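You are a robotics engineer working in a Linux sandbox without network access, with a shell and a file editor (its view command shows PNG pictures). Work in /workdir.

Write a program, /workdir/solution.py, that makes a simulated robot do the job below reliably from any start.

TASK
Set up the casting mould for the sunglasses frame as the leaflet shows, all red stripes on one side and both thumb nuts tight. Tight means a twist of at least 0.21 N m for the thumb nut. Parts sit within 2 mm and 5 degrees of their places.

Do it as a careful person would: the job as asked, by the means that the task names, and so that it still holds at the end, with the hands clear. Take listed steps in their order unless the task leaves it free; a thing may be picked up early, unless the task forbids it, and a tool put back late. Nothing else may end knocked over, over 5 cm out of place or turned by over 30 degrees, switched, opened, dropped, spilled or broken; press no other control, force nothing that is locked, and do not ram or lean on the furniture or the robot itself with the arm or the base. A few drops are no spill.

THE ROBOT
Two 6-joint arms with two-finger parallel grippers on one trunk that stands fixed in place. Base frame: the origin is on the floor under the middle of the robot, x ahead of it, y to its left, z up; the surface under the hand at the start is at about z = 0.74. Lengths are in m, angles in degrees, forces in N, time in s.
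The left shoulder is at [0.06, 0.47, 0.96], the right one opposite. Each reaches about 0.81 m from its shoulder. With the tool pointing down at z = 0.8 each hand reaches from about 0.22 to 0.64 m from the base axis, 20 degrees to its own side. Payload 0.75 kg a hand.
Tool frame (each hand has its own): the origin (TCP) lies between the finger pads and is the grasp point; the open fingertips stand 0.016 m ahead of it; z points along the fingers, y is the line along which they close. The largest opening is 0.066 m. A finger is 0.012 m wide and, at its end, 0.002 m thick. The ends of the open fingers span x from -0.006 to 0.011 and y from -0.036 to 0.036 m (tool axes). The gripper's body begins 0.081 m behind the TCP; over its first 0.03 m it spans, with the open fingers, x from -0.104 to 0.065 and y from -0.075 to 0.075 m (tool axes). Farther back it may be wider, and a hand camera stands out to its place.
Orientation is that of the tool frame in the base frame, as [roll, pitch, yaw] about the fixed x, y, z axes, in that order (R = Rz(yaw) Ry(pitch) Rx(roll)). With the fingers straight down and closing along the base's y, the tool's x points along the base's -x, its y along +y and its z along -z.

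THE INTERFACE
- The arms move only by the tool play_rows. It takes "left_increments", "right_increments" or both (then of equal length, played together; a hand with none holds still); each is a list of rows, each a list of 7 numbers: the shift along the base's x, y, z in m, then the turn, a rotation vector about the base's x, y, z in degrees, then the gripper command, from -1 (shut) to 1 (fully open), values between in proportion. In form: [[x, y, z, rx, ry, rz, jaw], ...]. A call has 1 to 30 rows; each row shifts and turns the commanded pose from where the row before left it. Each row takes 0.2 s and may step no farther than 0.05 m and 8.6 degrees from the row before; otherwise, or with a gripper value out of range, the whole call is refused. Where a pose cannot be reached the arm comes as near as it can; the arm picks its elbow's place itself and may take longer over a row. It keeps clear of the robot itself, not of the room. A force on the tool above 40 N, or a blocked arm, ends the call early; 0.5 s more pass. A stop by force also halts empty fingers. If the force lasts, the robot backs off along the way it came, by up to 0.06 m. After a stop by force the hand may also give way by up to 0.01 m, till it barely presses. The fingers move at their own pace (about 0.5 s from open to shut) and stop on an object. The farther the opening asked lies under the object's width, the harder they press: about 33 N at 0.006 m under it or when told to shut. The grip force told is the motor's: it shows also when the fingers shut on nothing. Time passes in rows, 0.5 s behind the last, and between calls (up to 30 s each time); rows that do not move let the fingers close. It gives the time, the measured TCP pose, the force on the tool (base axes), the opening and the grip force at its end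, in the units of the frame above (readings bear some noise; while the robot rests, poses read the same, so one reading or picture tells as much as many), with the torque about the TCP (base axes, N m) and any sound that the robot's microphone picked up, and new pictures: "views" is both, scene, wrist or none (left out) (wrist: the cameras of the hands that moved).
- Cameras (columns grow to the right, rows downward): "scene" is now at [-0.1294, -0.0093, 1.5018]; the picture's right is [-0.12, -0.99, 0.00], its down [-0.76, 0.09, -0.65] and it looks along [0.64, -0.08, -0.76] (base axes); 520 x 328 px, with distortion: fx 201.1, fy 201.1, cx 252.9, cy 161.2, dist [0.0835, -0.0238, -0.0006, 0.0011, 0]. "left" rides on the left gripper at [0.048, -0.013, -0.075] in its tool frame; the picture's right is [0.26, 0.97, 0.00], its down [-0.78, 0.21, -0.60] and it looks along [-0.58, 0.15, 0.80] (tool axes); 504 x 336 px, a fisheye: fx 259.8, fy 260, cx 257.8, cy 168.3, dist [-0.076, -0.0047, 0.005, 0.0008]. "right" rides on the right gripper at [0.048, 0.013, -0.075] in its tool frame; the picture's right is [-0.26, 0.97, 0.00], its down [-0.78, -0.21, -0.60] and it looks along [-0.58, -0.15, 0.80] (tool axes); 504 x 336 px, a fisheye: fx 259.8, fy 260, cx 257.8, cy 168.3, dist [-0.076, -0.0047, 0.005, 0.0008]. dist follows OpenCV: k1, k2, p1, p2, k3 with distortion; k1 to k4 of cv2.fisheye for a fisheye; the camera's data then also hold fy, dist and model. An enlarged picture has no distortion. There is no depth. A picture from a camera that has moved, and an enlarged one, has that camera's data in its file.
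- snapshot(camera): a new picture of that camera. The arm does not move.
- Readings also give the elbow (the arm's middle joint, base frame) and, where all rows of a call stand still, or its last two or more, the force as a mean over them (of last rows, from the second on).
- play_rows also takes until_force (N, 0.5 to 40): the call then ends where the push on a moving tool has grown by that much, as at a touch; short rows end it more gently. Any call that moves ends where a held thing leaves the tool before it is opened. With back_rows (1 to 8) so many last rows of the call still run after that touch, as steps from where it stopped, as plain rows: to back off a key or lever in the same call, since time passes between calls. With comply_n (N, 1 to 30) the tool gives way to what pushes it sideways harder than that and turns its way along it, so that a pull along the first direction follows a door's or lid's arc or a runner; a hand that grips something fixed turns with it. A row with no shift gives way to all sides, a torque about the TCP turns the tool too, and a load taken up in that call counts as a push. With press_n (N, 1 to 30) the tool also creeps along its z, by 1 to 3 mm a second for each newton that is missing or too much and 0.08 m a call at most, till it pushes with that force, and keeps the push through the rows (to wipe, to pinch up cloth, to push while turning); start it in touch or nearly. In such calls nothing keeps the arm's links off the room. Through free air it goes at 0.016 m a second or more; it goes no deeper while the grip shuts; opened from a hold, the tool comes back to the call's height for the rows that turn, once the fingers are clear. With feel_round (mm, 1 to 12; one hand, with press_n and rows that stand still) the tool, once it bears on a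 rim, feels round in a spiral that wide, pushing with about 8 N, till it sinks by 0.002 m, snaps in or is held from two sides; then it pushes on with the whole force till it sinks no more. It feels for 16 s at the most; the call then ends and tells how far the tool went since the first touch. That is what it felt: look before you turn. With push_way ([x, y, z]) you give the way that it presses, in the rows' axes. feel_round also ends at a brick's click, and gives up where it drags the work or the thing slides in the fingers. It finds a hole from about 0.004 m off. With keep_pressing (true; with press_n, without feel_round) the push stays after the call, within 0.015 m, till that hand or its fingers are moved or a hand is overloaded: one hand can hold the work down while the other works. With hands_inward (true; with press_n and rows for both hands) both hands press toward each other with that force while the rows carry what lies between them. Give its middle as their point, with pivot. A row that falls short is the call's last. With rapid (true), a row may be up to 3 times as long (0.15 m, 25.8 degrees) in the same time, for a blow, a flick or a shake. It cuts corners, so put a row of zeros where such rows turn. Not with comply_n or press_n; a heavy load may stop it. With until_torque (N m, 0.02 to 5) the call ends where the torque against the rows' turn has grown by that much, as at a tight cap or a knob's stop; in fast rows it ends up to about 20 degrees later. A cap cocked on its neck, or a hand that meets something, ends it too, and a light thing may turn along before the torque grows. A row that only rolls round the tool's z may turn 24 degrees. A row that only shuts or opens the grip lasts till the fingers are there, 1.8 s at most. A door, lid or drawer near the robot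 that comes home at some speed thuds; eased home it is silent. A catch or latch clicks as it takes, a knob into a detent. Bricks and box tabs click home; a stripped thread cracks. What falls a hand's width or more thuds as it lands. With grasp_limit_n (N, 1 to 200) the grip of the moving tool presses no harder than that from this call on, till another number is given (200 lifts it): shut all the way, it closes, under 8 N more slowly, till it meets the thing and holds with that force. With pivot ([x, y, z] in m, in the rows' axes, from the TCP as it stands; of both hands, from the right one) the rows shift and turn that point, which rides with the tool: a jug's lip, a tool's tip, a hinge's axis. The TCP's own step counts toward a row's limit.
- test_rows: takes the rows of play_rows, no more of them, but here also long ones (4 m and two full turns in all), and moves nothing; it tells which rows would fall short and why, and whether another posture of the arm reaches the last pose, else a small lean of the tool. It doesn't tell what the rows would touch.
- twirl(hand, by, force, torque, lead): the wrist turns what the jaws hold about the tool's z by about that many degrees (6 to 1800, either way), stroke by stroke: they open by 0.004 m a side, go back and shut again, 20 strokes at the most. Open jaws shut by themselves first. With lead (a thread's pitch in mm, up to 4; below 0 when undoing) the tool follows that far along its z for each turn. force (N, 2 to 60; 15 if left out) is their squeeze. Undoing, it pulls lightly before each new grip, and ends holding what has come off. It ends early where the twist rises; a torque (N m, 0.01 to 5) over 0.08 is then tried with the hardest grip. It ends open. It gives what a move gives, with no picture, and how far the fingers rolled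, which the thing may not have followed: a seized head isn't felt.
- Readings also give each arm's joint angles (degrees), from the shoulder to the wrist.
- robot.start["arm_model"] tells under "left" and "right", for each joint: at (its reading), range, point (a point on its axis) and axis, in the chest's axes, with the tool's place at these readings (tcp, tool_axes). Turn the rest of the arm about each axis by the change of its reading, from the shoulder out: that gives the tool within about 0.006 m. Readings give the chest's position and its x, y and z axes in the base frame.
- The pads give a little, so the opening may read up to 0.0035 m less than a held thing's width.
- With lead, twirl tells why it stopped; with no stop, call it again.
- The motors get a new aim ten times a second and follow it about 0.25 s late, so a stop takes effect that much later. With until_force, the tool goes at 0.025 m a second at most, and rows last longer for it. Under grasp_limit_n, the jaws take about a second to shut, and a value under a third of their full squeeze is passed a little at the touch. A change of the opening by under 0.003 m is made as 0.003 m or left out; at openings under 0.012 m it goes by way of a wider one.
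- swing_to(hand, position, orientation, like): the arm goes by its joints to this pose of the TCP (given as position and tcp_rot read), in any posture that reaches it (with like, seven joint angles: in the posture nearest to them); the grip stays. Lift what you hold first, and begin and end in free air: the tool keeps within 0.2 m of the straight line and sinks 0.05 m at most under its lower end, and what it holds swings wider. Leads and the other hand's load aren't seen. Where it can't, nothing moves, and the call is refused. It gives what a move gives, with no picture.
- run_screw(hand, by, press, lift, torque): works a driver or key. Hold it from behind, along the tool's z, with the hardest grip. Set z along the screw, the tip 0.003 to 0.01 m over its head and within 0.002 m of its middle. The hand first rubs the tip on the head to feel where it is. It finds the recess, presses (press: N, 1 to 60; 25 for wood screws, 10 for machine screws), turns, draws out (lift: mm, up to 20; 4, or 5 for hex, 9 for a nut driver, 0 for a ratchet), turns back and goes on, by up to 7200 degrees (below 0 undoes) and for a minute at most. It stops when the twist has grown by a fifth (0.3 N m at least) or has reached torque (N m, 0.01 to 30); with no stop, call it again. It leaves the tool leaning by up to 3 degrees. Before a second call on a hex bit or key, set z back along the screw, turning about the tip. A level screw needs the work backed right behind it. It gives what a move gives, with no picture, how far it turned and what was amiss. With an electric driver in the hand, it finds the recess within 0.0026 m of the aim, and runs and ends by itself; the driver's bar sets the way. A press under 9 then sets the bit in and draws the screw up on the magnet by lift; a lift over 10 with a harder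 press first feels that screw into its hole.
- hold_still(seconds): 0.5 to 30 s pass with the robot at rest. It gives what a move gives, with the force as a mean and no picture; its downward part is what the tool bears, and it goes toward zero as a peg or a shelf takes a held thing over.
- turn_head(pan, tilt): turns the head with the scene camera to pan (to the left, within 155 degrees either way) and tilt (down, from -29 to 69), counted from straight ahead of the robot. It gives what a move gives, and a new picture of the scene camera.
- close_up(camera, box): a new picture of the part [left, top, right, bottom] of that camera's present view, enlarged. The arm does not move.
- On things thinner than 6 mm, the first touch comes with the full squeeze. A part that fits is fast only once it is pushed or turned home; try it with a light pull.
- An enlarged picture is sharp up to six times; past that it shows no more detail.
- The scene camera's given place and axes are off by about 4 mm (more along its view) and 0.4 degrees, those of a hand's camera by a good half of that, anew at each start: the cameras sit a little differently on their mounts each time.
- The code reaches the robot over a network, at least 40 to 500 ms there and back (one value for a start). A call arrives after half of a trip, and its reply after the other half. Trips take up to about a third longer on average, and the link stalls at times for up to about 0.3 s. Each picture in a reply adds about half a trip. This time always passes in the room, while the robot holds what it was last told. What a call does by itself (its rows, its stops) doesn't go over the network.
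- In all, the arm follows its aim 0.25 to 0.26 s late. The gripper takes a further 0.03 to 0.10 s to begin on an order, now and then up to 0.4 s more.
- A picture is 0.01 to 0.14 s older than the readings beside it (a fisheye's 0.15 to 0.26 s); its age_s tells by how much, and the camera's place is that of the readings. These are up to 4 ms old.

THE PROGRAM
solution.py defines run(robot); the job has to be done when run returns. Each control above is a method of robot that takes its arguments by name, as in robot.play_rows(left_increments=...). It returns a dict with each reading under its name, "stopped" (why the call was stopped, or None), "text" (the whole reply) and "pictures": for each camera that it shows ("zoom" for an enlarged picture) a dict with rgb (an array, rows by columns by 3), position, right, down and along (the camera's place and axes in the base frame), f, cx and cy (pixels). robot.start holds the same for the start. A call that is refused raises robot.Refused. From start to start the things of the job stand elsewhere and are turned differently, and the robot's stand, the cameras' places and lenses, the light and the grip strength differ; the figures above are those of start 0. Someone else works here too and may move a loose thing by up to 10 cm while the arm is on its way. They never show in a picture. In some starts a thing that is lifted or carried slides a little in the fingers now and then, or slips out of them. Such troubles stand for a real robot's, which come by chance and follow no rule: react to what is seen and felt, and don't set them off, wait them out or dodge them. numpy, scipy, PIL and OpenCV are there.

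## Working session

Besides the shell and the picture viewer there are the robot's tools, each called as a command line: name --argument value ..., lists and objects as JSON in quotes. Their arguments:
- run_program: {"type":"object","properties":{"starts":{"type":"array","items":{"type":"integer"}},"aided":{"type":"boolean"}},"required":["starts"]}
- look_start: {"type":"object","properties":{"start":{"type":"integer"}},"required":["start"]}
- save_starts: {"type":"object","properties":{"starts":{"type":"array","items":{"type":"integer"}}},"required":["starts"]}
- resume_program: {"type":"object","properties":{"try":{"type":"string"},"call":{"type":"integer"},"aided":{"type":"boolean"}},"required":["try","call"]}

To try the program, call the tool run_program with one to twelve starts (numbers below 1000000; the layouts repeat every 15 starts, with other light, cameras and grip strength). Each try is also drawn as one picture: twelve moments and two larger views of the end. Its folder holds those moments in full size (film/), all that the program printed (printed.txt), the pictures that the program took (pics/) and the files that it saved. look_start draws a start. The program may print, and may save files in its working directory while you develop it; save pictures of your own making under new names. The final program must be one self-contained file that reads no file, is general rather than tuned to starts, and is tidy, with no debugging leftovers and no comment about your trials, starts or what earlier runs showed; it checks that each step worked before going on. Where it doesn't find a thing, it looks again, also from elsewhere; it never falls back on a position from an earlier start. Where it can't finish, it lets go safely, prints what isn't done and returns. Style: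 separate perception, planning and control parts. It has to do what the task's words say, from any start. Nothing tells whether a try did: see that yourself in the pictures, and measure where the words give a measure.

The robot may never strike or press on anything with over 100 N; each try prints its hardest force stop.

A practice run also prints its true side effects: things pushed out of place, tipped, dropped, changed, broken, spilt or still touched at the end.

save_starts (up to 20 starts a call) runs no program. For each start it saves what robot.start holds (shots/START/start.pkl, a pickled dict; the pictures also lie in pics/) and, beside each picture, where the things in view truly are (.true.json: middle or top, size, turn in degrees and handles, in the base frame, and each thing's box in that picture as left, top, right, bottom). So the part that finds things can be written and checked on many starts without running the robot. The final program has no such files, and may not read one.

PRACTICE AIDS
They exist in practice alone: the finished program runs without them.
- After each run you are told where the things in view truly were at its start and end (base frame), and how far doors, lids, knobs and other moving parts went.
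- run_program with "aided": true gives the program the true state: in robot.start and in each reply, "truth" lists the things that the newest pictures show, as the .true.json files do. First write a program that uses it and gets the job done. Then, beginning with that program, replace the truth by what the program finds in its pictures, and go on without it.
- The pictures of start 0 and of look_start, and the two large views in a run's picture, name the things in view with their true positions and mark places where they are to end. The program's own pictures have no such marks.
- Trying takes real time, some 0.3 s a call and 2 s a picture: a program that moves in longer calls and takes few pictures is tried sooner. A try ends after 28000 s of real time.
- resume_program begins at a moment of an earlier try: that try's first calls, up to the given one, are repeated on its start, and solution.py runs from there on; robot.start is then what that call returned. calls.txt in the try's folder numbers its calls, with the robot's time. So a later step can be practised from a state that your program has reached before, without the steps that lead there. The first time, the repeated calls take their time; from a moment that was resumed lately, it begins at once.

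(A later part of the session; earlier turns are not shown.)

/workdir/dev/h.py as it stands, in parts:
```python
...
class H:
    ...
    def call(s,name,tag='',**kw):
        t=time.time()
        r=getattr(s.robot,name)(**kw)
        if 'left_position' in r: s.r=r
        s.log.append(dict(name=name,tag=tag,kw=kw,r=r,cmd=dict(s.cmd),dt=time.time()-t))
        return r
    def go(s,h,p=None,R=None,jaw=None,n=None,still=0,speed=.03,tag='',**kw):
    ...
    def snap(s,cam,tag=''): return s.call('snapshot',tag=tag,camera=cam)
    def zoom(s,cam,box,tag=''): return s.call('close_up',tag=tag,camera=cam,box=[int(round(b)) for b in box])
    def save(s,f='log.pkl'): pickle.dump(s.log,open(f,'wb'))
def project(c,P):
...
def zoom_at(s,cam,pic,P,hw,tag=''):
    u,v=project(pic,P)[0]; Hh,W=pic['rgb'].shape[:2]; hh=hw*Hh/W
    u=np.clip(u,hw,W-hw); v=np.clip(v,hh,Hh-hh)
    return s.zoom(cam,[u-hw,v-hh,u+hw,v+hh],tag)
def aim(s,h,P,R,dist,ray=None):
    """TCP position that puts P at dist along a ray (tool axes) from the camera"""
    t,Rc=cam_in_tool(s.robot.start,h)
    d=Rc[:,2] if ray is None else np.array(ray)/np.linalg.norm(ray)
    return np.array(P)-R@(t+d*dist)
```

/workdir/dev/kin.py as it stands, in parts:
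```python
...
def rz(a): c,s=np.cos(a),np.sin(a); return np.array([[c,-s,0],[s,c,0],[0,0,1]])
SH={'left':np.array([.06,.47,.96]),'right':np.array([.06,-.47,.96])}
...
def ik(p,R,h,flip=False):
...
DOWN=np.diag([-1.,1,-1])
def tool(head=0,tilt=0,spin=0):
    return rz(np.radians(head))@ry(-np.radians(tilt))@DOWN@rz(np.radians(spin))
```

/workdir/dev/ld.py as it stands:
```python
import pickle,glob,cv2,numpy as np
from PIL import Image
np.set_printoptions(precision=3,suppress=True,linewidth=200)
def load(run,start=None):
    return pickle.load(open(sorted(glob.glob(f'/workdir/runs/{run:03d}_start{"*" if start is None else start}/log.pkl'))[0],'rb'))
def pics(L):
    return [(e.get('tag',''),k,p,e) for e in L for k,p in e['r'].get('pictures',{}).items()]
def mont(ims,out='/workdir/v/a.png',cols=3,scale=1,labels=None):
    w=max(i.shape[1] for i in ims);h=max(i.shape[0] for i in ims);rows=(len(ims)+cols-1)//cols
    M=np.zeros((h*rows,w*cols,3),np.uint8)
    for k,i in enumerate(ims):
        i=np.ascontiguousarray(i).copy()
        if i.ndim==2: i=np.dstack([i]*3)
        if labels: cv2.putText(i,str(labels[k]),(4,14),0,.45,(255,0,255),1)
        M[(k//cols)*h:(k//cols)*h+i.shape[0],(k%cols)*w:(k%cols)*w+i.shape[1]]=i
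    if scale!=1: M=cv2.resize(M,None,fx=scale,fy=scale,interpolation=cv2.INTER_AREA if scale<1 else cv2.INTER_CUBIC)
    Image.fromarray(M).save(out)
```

View /workdir/v/a.png

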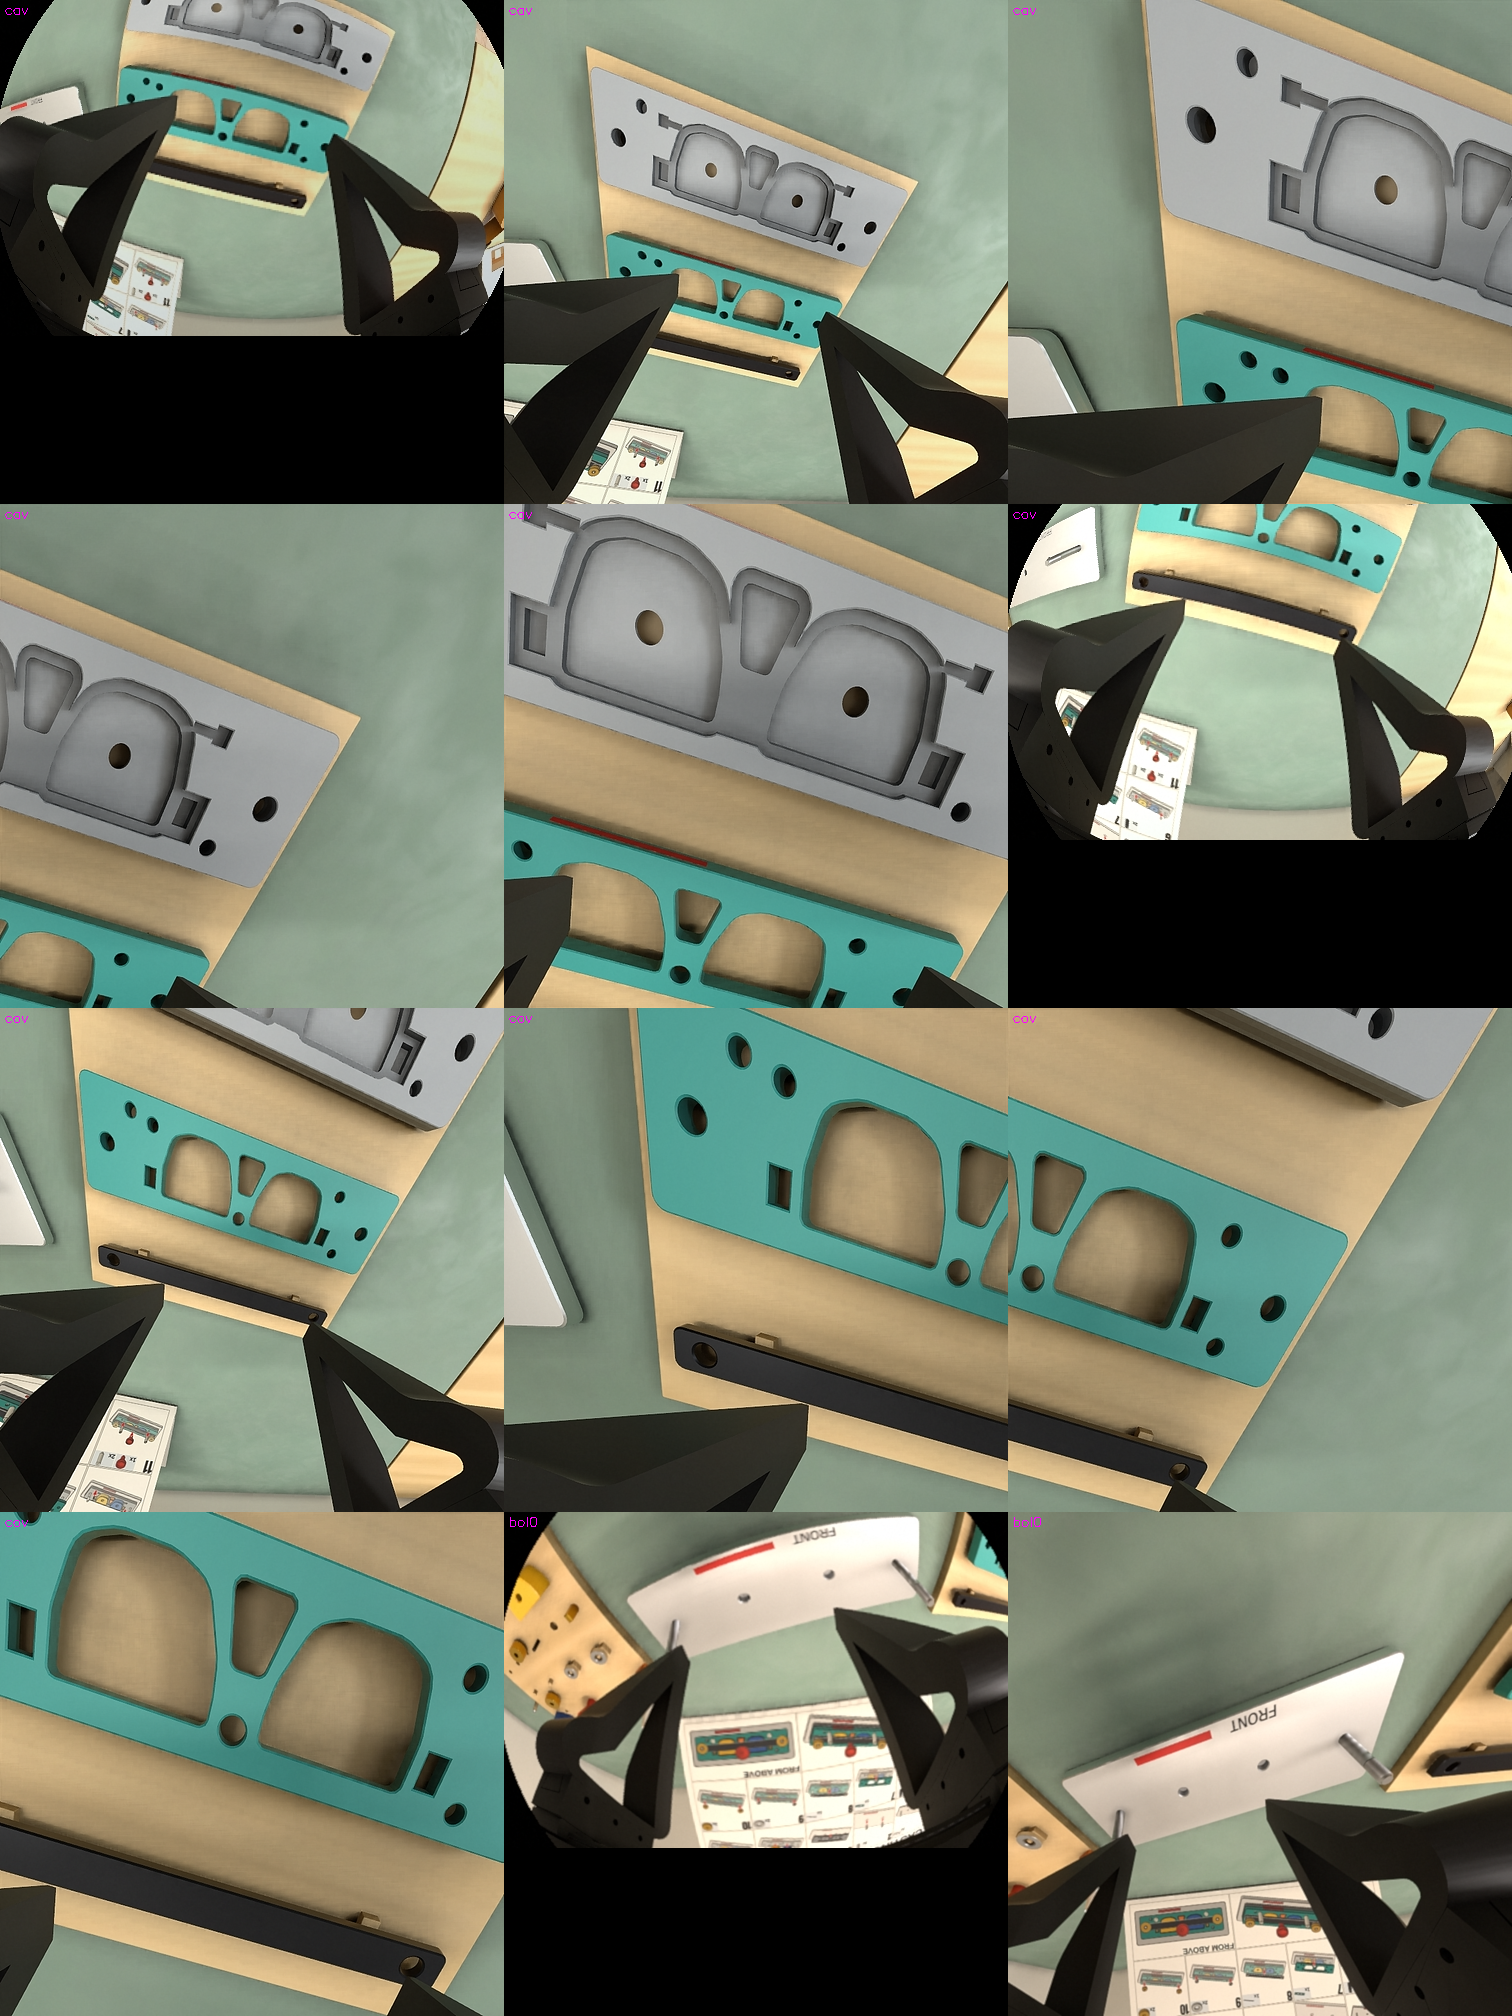

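View /workdir/v/b.png

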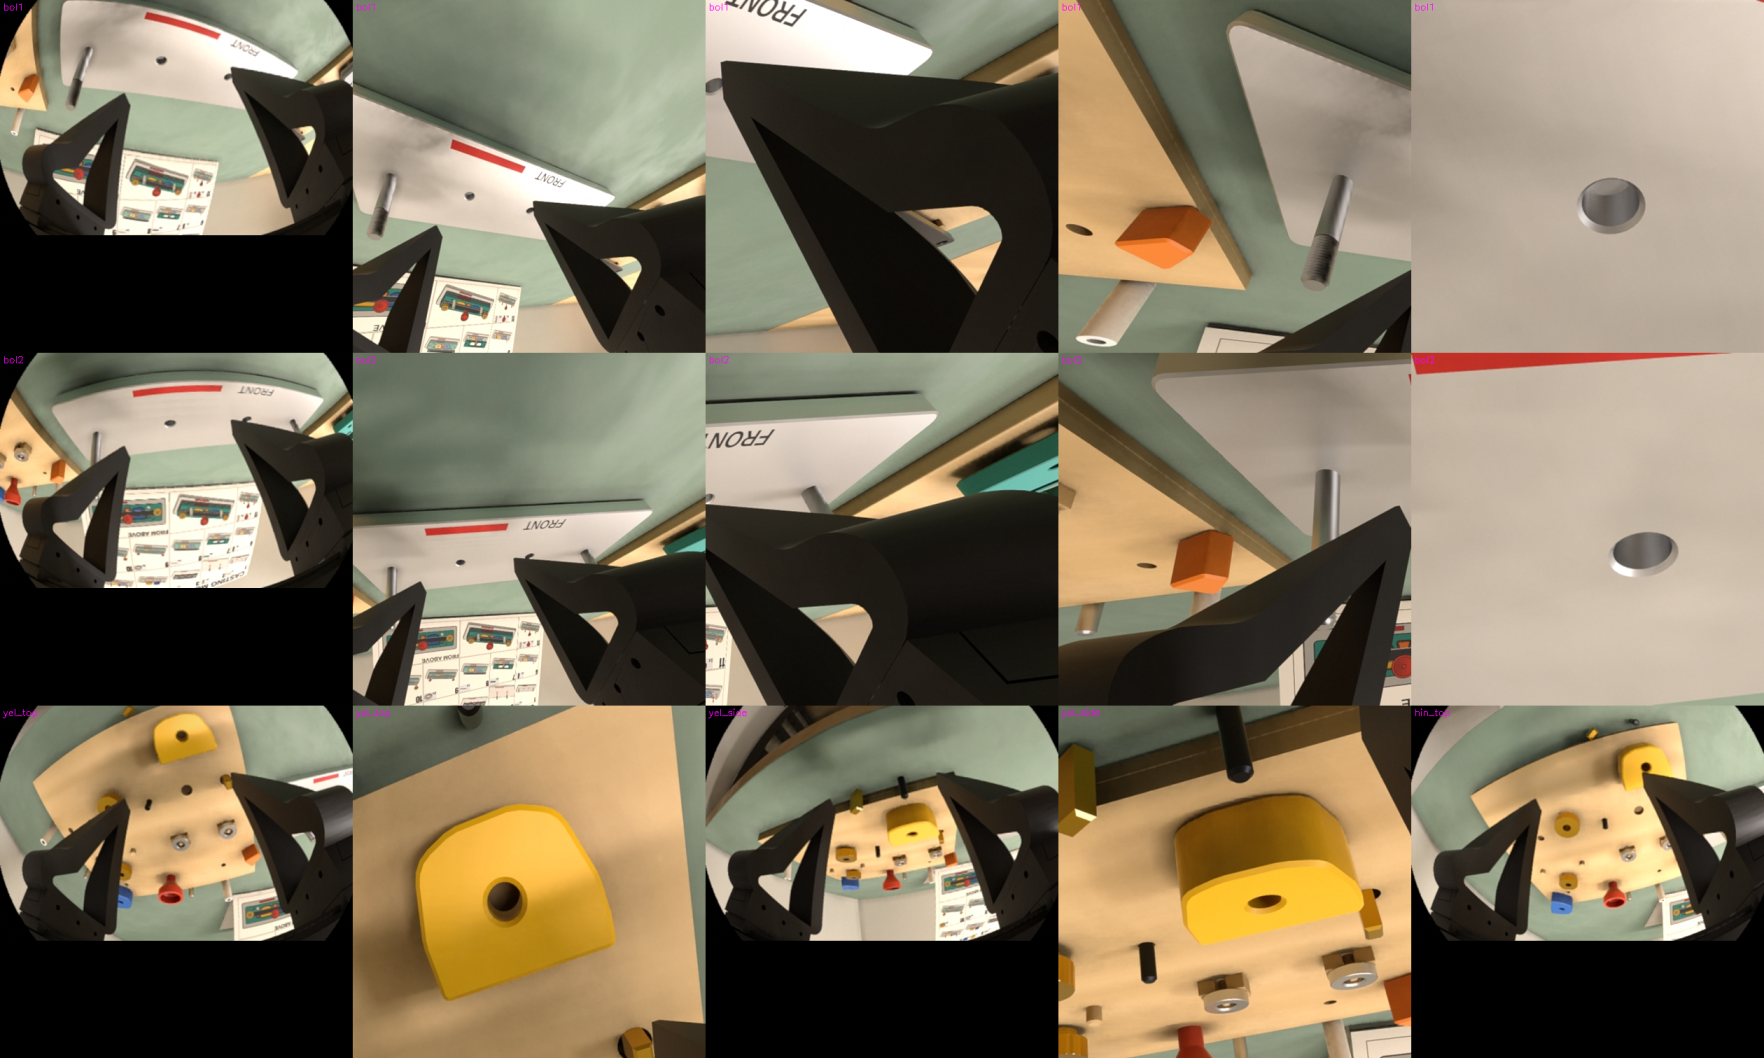

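View /workdir/v/c.png

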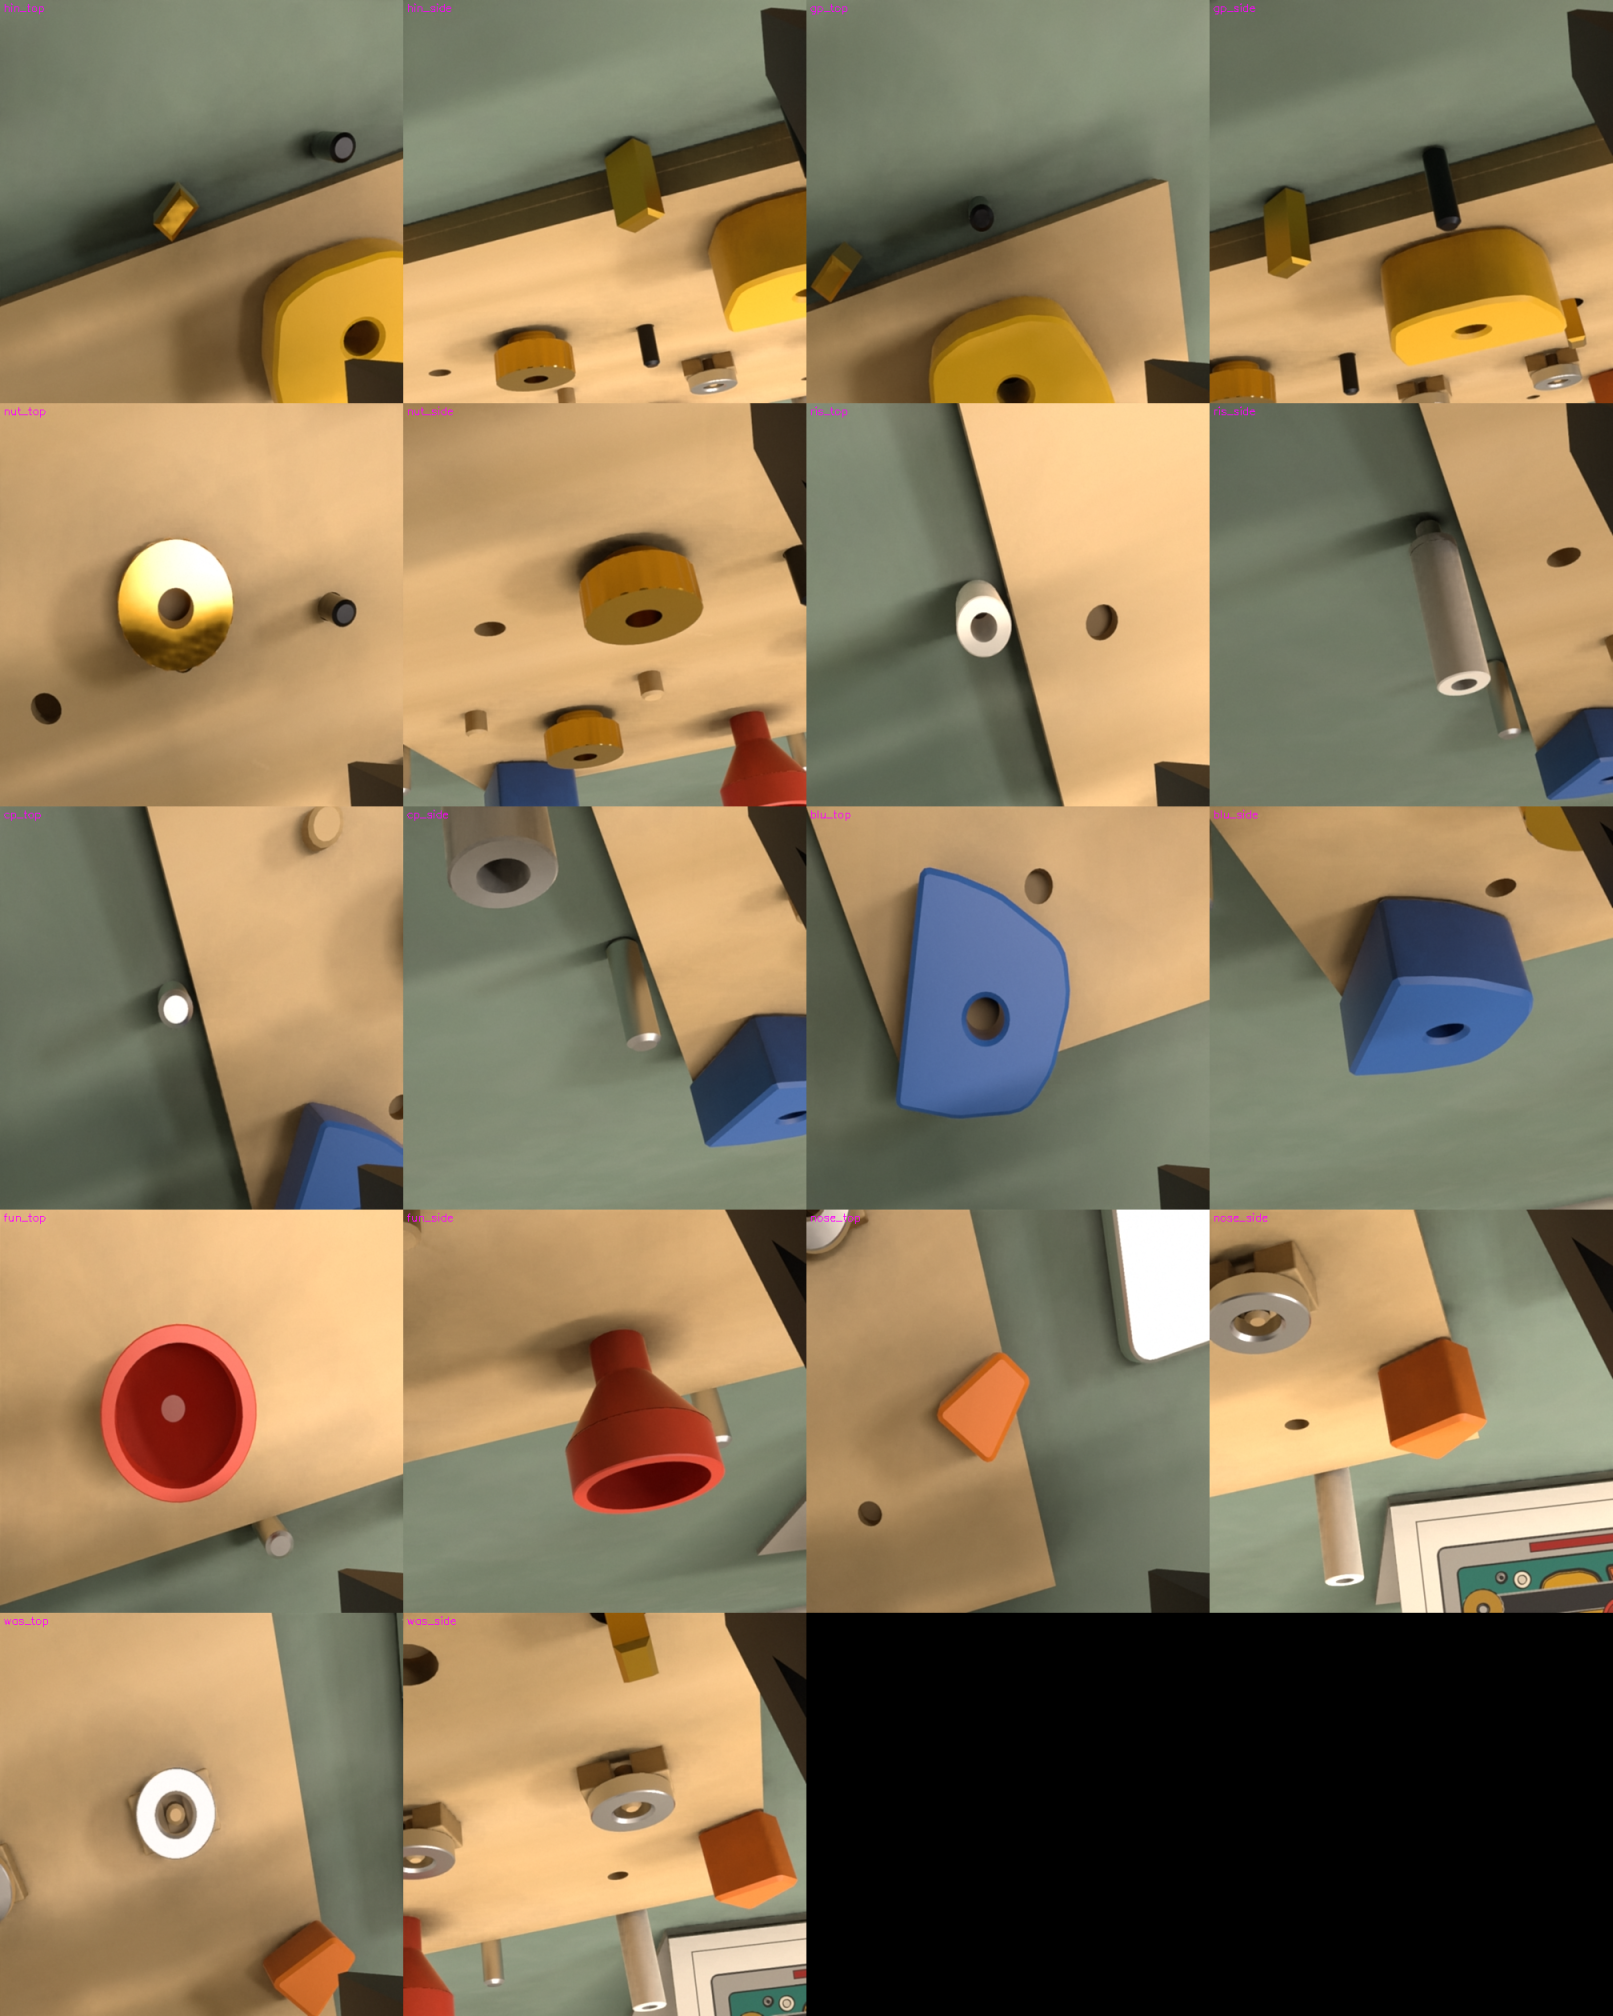

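```bash
cd /workdir
cd dev; cat > fit.py <<'EOF'
import numpy as np, cv2
from scipy.spatial.transform import Rotation as Rot
from kin import *
from h import project
def T(R=np.eye(3),p=(0,0,0)):
    M=np.eye(4);M[:3,:3]=R;M[:3,3]=p;return M
def camT(c):
    R=np.stack([c['right'],c['down'],c['along']],1);u,_,v=np.linalg.svd(R);return T(u@v,c['position'])
def withT(c,M):
    c=dict(c);c['right'],c['down'],c['along']=M[:3,0],M[:3,1],M[:3,2];c['position']=M[:3,3];return c
def app(M,P): return P@M[:3,:3].T+M[:3,3]
def expT(x): return T(Rot.from_rotvec(x[3:]).as_matrix(),x[:3])
def loop(xy,z,step=.002):
    xy=np.asarray(xy,float);a=xy;b=np.roll(xy,-1,0);P=[];D=[]
    for p,q in zip(a,b):
        l=np.linalg.norm(q-p);n=max(1,int(round(l/step)))
        for k in range(n): P.append([*(p+(q-p)*(k+.5)/n),z]);D.append([*(q-p)/l,0])
    return np.array(P),np.array(D)
def circ(x,y,r,n=24): a=np.arange(n)*2*np.pi/n; r=r/np.cos(np.pi/n); return np.c_[x+r*np.cos(a),y+r*np.sin(a)]
def rrect(w,h,r,n=4,x=0,y=0):
    o=[]
    for k,(sx,sy) in enumerate([(1,1),(-1,1),(-1,-1),(1,-1)]):
        for a in (np.linspace(0,np.pi/2,n+1) if r else [0])+np.array(k*np.pi/2): o.append([x+sx*(w/2-r)+r*np.cos(a),y+sy*(h/2-r)+r*np.sin(a)])
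    return np.array(o)
def cat(ls): return tuple(np.concatenate(x) for x in zip(*ls))
def profiles(img,uv,n,reach):
    s=np.arange(-reach-1,reach+2,dtype=np.float32);t=np.c_[-n[:,1],n[:,0]];acc=0
    for k in(-1,0,1):
        g=(uv+k*t)[:,None,:]+s[None,:,None]*n[:,None,:];g=g.astype(np.float32)
        acc=acc+cv2.remap(img,g[...,0],g[...,1],cv2.INTER_LINEAR,borderMode=cv2.BORDER_REPLICATE)
    d=(acc[:,2:]-acc[:,:-2])/6
    return np.sqrt((d*d).sum(-1))
def fitcam(c,edges,M0=None,reaches=(30,20,12,8,5,3,3),dark=0):
    """camera pose from world edges; edges(campos)->(P,D)"""
    img=cv2.GaussianBlur(c['rgb'].astype(np.float32),(0,0),.7);M=camT(c) if M0 is None else M0
    Hh,W=img.shape[:2]; fing=cv2.dilate(cv2.morphologyEx((img.max(2)<dark).astype(np.uint8),cv2.MORPH_OPEN,np.ones((13,13))),np.ones((9,9)))
    for reach in reaches:
        P,D=edges(M[:3,3]);cc=withT(c,M);uv=project(cc,P);t=project(cc,P+1e-4*D)-uv;t/=np.linalg.norm(t,axis=1)[:,None]+1e-12;n=np.c_[-t[:,1],t[:,0]]
        ok=(uv[:,0]>3)&(uv[:,0]<W-4)&(uv[:,1]>3)&(uv[:,1]<Hh-4)&((P-M[:3,3])@M[:3,2]>.01)
        ok[ok]=fing[uv[ok,1].astype(int),uv[ok,0].astype(int)]==0
        P,uv,n=P[ok],uv[ok],n[ok];g=profiles(img,uv,n,reach);s=np.arange(-reach,reach+1)
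        pk=(g[:,1:-1]>=g[:,:-2])&(g[:,1:-1]>g[:,2:])&(g[:,1:-1]>2)
        off=s[1:-1]+.5*(g[:,:-2]-g[:,2:])/np.minimum(g[:,:-2]-2*g[:,1:-1]+g[:,2:],-1e-6);st=np.minimum(g[:,1:-1],15)*pk;off=off*pk
        J=np.stack([((project(withT(c,M@expT(e*1e-5)),P)-uv)*n).sum(1)/1e-5 for e in np.eye(6)],1)
        x=np.zeros(6)
        for sig in np.geomspace(reach/1.5,max(reach/6,.6),8):
            r=off-(J@x)[:,None];w=st*np.exp(-.5*(r/sig)**2);tot=w.sum(1);tgt=(w*off).sum(1)/(tot+1e-9);wi=tot/(tot+2)
            x=np.linalg.solve((J.T*wi)@J+np.diag([1e4]*3+[1e2]*3),(J.T*wi)@tgt)
        M=M@expT(x)
    res=tgt-J@x
    return M,dict(n=len(P),inl=wi.mean(),rms=np.sqrt((wi*res**2).sum()/wi.sum()))
def draw(c,P,M=None,scale=1,col=(255,0,255)):
    im=cv2.resize(c['rgb'],None,fx=scale,fy=scale,interpolation=cv2.INTER_CUBIC)
    uv=(project(c if M is None else withT(c,M),P)+.5)*scale-.5
    for u,v in uv:
        if 0<=u<im.shape[1]-1 and 0<=v<im.shape[0]-1: im[int(round(v)),int(round(u))]=col
    return im
def rectify(c,M,F,x0,x1,y0,y1,z,res=1e-4):
    X,Y=np.meshgrid(np.arange(x0,x1,res),np.arange(y1,y0,-res));P=app(F,np.c_[X.ravel(),Y.ravel(),np.full(X.size,z)])
    uv=project(withT(c,M),P).reshape(*X.shape,2).astype(np.float32)
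    return cv2.remap(c['rgb'],uv[...,0],uv[...,1],cv2.INTER_CUBIC)
def grid(im,x0,y1,res,step=.01):
    im=im.copy()
    for x in np.arange(np.ceil(x0/step)*step,x0+im.shape[1]*res,step):
        u=int(round((x-x0)/res)); im[::4,min(u,im.shape[1]-1)]=(255,0,0); cv2.putText(im,'%d'%round(x*1e3),(u+2,10),0,.35,(255,0,0))
    for y in np.arange(np.floor(y1/step)*step,y1-im.shape[0]*res,-step):
        v=int(round((y1-y)/res)); im[min(v,im.shape[0]-1),::4]=(255,0,0); cv2.putText(im,'%d'%round(y*1e3),(2,v-2),0,.35,(255,0,0))
    return im
EOF
python3 - <<'EOF'
from ld import *; from fit import *
L=load(7);P=pics(L)[3:]
out=[]
for i,(cx,cy,z) in ((1,(.435,.284,.773)),(6,(.529,.258,.771))):
    F=T(rz(np.radians(-105)),(cx,cy,z))
    e=loop(rrect(.2235,.0595,.004),0); E=(app(F,e[0]),e[1]@F[:3,:3].T)
    c=P[i][2];M,q=fitcam(c,lambda p:E,dark=45,reaches=(20,12,8,5,3,3));d=np.linalg.inv(camT(c))@M
    print(q,d[:3,3]*1e3,Rot.from_matrix(d[:3,:3]).as_rotvec(degrees=True))
    out.append(draw(c,E[0],M))
    ims=[]
    for k in (1,2):
        c2=P[i+k][2];M2,q=fitcam(c2,lambda p:E,M,dark=45,reaches=(3,))
        ims.append(rectify(c2,M,F,-.116,.116,-.033,.033,0,1.4e-4))
    im=ims[1].copy();w=im.shape[1]//2;im[:,w:]=ims[0][:,w:]
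    out.append(grid(im,-.116,.033,1.4e-4))
mont([out[1],out[3]],cols=1)
EOF
```

```text
{'n': 284, 'inl': np.float64(0.8144114011986939), 'rms': np.float64(0.31354333827911784)} [  4.83  -17.024 -10.881] [-5.386 -0.167 -1.945]
{'n': 284, 'inl': np.float64(0.8642677391655211), 'rms': np.float64(0.32363297264422974)} [-2.691  1.177 -0.69 ] [ 0.057  1.474 -0.878]
```

View /workdir/v/a.png

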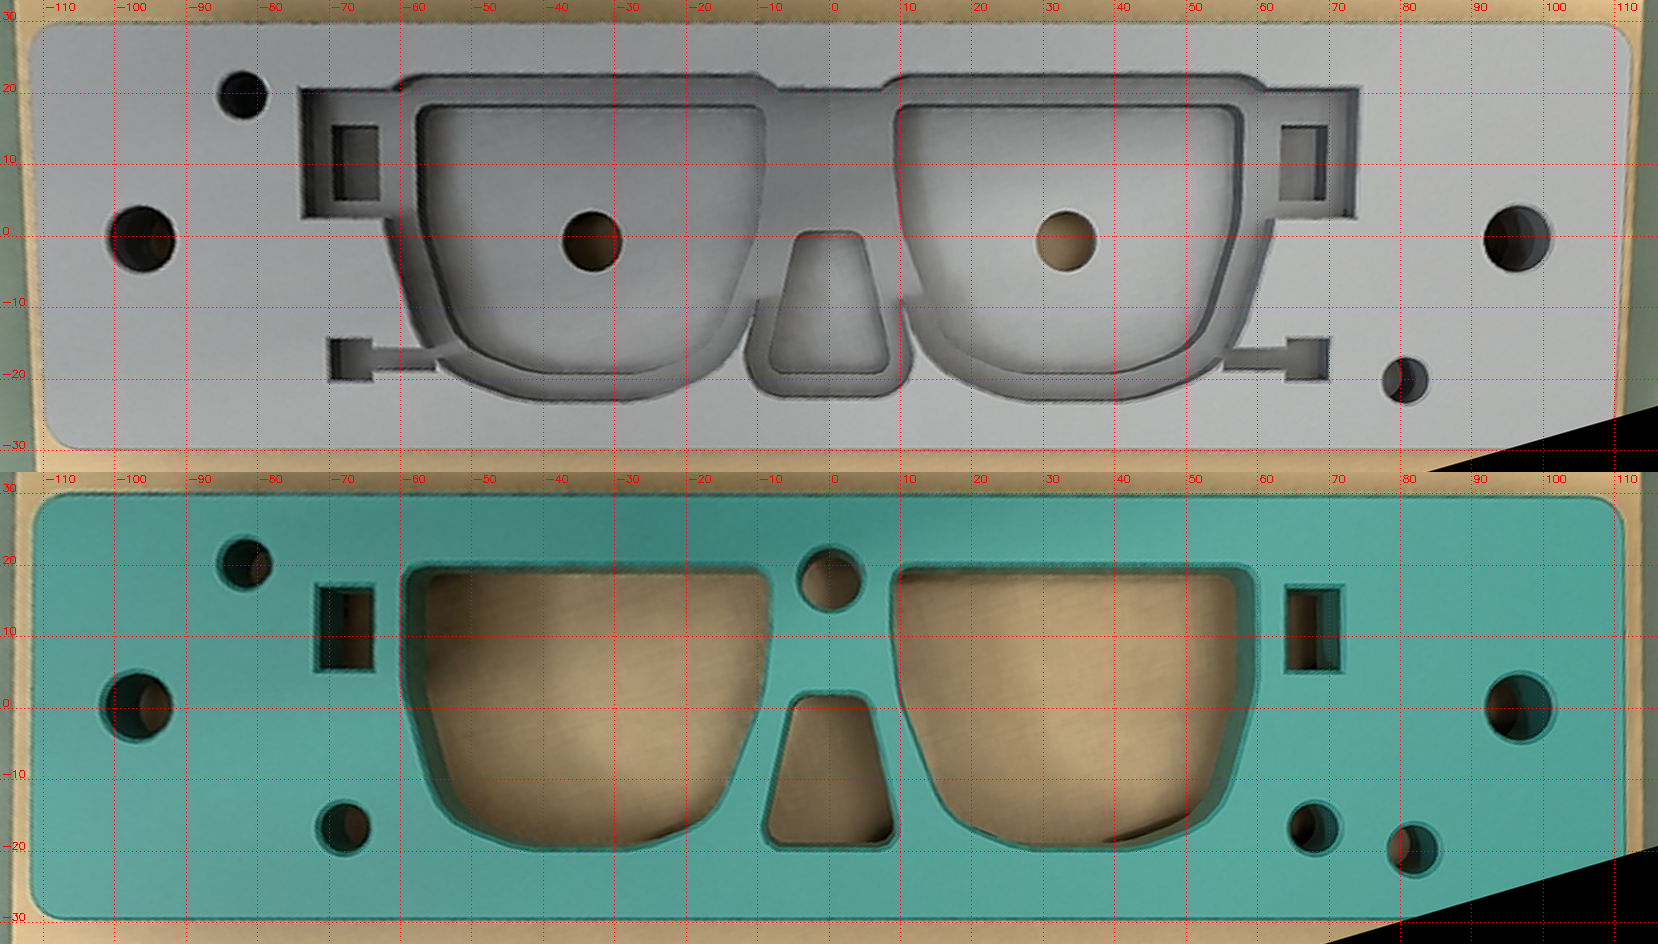

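```bash
cd /workdir
cat > solution.py <<'EOF'
import sys; sys.path.insert(0,'/workdir/dev')
from h import *
def run(robot):
    s=H(robot)
    try: body(s)
    finally: s.save()
def body(s):
    rng=np.random.default_rng(1)
    s.go('left',[.30,.35,1.05],DOWN)
    s.go('right',[.40,-.35,1.05],DOWN)
    for h,other,sg in(('right','left',1),('left','right',-1)):
        n=0
        while n<(26 if h=='right' else 16):
            P=np.array([.479,-.045,.752])+[rng.uniform(-.03,.03),rng.uniform(-.3,.05) if h=='right' else rng.uniform(-.02,.15),0]
            hd=np.degrees(np.arctan2(P[1]-SH[h][1],P[0]-.06))
            R=tool(hd+rng.uniform(-40,40),rng.uniform(-15,35),rng.uniform(-70,70))
            p=aim(s,h,P,R,rng.uniform(.17,.26),[-.3,0,1])
            q=ik(p,R,h)
            if q is None or p[2]<.85 or q[2]<.6 or (p-.1*R[:,2]+.065*R[:,0])[2]<.87 or p[0]>.58: continue
            n+=1
            s.go(h,p,R,still=3,tag='cal')
            pic=s.snap(h,'cal')['pictures'][h]
        s.go(h,[.30,-sg*.35,1.05],DOWN)
    # fingers in their own camera
    s.go('right',[.33,-.1,.9],tool(0,0));s.go('left',[.33,.3,1.0],tool(0,0))
    for j in(1,.5,0,-.5,-1):
        s.go('right',jaw=j,still=5);pic=s.snap('right','jaw')['pictures']['right'];s.zoom('right',[150,60,354,196],'jaw')
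    s.go('right',jaw=1)
    # right gripper seen by the left camera
    s.go('left',[.36,.13,.95],tool(-90,45),still=3)
    for sp in(0,90,-90,170):
        s.go('right',[.36,-.12,.86],tool(0,0,sp),still=3)
        pic=s.snap('left','grip')['pictures']['left']
        zoom_at(s,'left',pic,[.36,-.12,.95],190,'grip');zoom_at(s,'left',pic,[.36,-.12,.88],90,'grip')
EOF
```

```text
(no output)
```

run_program --starts '[2,4]'

```text
start 2: the program ran to its end; ended at 179 s after 123 calls; force stops 0; side effects: none; picture: runs/008_start2/film.png
truly, at the start (base frame, m): cavity plate middle [0.392, 0.245, 0.766], turned -82.0 degrees; cover plate middle [0.488, 0.258, 0.765], turned -82.0 degrees; clamp bar middle [0.567, 0.27, 0.763], turned -82.0 degrees; blue lens core middle [0.343, -0.399, 0.763], turned 93.0 degrees; yellow lens core middle [0.343, -0.272, 0.763], turned 87.0 degrees; nose core middle [0.537, -0.201, 0.763], turned -86.0 degrees; hinge insert middle [0.34, -0.193, 0.751], turned -75.0 degrees; thick washer middle [0.471, -0.233, 0.761], turned -90.0 degrees; vent riser middle [0.537, -0.247, 0.767], turned -90.0 degrees; hinge insert middle [0.388, -0.191, 0.751], turned 104.0 degrees; guide pin middle [0.458, -0.455, 0.751], turned -149.0 degrees; core pin middle [0.414, -0.428, 0.759], turned -90.0 degrees; thick washer middle [0.471, -0.289, 0.761], turned -90.0 degrees; vent riser middle [0.597, -0.454, 0.746], turned -96.0 degrees; pouring funnel middle [0.537, -0.325, 0.767], turned -90.0 degrees; thumb nut middle [0.547, -0.381, 0.759], turned 4.0 degrees
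truly, at the end (base frame, m): cavity plate middle [0.392, 0.245, 0.766], turned -82.0 degrees; cover plate middle [0.488, 0.258, 0.765], turned -82.0 degrees; clamp bar middle [0.567, 0.27, 0.763], turned -82.0 degrees; blue lens core middle [0.343, -0.399, 0.763], turned 93.0 degrees; yellow lens core middle [0.343, -0.272, 0.763], turned 87.0 degrees; nose core middle [0.537, -0.201, 0.763], turned -86.0 degrees; hinge insert middle [0.34, -0.193, 0.751], turned -75.0 degrees; guide pin middle [0.376, -0.456, 0.751], turned 37.0 degrees; core pin middle [0.582, -0.374, 0.754], turned 110.0 degrees; thick washer middle [0.471, -0.233, 0.761], turned -90.0 degrees; vent riser middle [0.537, -0.247, 0.767], turned -90.0 degrees; hinge insert middle [0.388, -0.191, 0.751], turned 104.0 degrees; guide pin middle [0.458, -0.455, 0.751], turned -149.0 degrees; core pin middle [0.414, -0.428, 0.759], turned -90.0 degrees; thick washer middle [0.471, -0.289, 0.761], turned -90.0 degrees; vent riser middle [0.597, -0.454, 0.746], turned -96.0 degrees

start 4: the program ran to its end; ended at 202 s after 123 calls; force stops 0; side effects: none; picture: runs/008_start4/film.png
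truly, at the start (base frame, m): cavity plate middle [0.385, 0.23, 0.766], turned -79.0 degrees; cover plate middle [0.481, 0.248, 0.765], turned -79.0 degrees; clamp bar middle [0.559, 0.262, 0.763], turned -79.0 degrees; blue lens core middle [0.328, -0.384, 0.763], turned -33.0 degrees; yellow lens core middle [0.328, -0.248, 0.763], turned 110.0 degrees; nose core middle [0.427, -0.344, 0.763], turned -124.0 degrees; hinge insert middle [0.478, -0.454, 0.751], turned -88.0 degrees; guide pin middle [0.319, -0.308, 0.751], turned -27.0 degrees; core pin middle [0.409, -0.191, 0.754], turned -17.0 degrees; thick washer middle [0.471, -0.233, 0.761], turned -90.0 degrees; hinge insert middle [0.514, -0.19, 0.751], turned -13.0 degrees; core pin middle [0.347, -0.456, 0.754], turned -44.0 degrees; thick washer middle [0.471, -0.289, 0.761], turned -90.0 degrees; vent riser middle [0.597, -0.338, 0.746], turned -90.0 degrees; pouring funnel middle [0.537, -0.325, 0.767], turned -90.0 degrees; thumb nut middle [0.426, -0.266, 0.759], turned -29.0 degrees
truly, at the end (base frame, m): cavity plate middle [0.385, 0.23, 0.766], turned -79.0 degrees; cover plate middle [0.481, 0.248, 0.765], turned -79.0 degrees; clamp bar middle [0.559, 0.262, 0.763], turned -79.0 degrees; blue lens core middle [0.328, -0.384, 0.763], turned -33.0 degrees; yellow lens core middle [0.328, -0.248, 0.763], turned 110.0 degrees; nose core middle [0.427, -0.344, 0.763], turned -124.0 degrees; hinge insert middle [0.478, -0.454, 0.751], turned -88.0 degrees; guide pin middle [0.319, -0.308, 0.751], turned -27.0 degrees; core pin middle [0.409, -0.191, 0.754], turned -17.0 degrees; thick washer middle [0.471, -0.233, 0.761], turned -90.0 degrees; vent riser middle [0.537, -0.247, 0.767], turned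 -90.0 degrees; hinge insert middle [0.514, -0.19, 0.751], turned -13.0 degrees; guide pin middle [0.578, -0.458, 0.751], turned 40.0 degrees; core pin middle [0.347, -0.456, 0.754], turned -44.0 degrees; thick washer middle [0.471, -0.289, 0.761], turned -90.0 degrees; vent riser middle [0.597, -0.338, 0.746], turned -90.0 degrees
```

```bash
cd /workdir/dev; python3 - <<'EOF'
from ld import *
L=load(8,2);P=pics(L)
Z=[x for x in P if x[0]=='grip' and x[1]=='zoom']
mont([p['rgb'] for t,k,p,e in Z[0::2]+Z[1::2]],cols=4,scale=.8)
EOF
```

```text
(no output)
```

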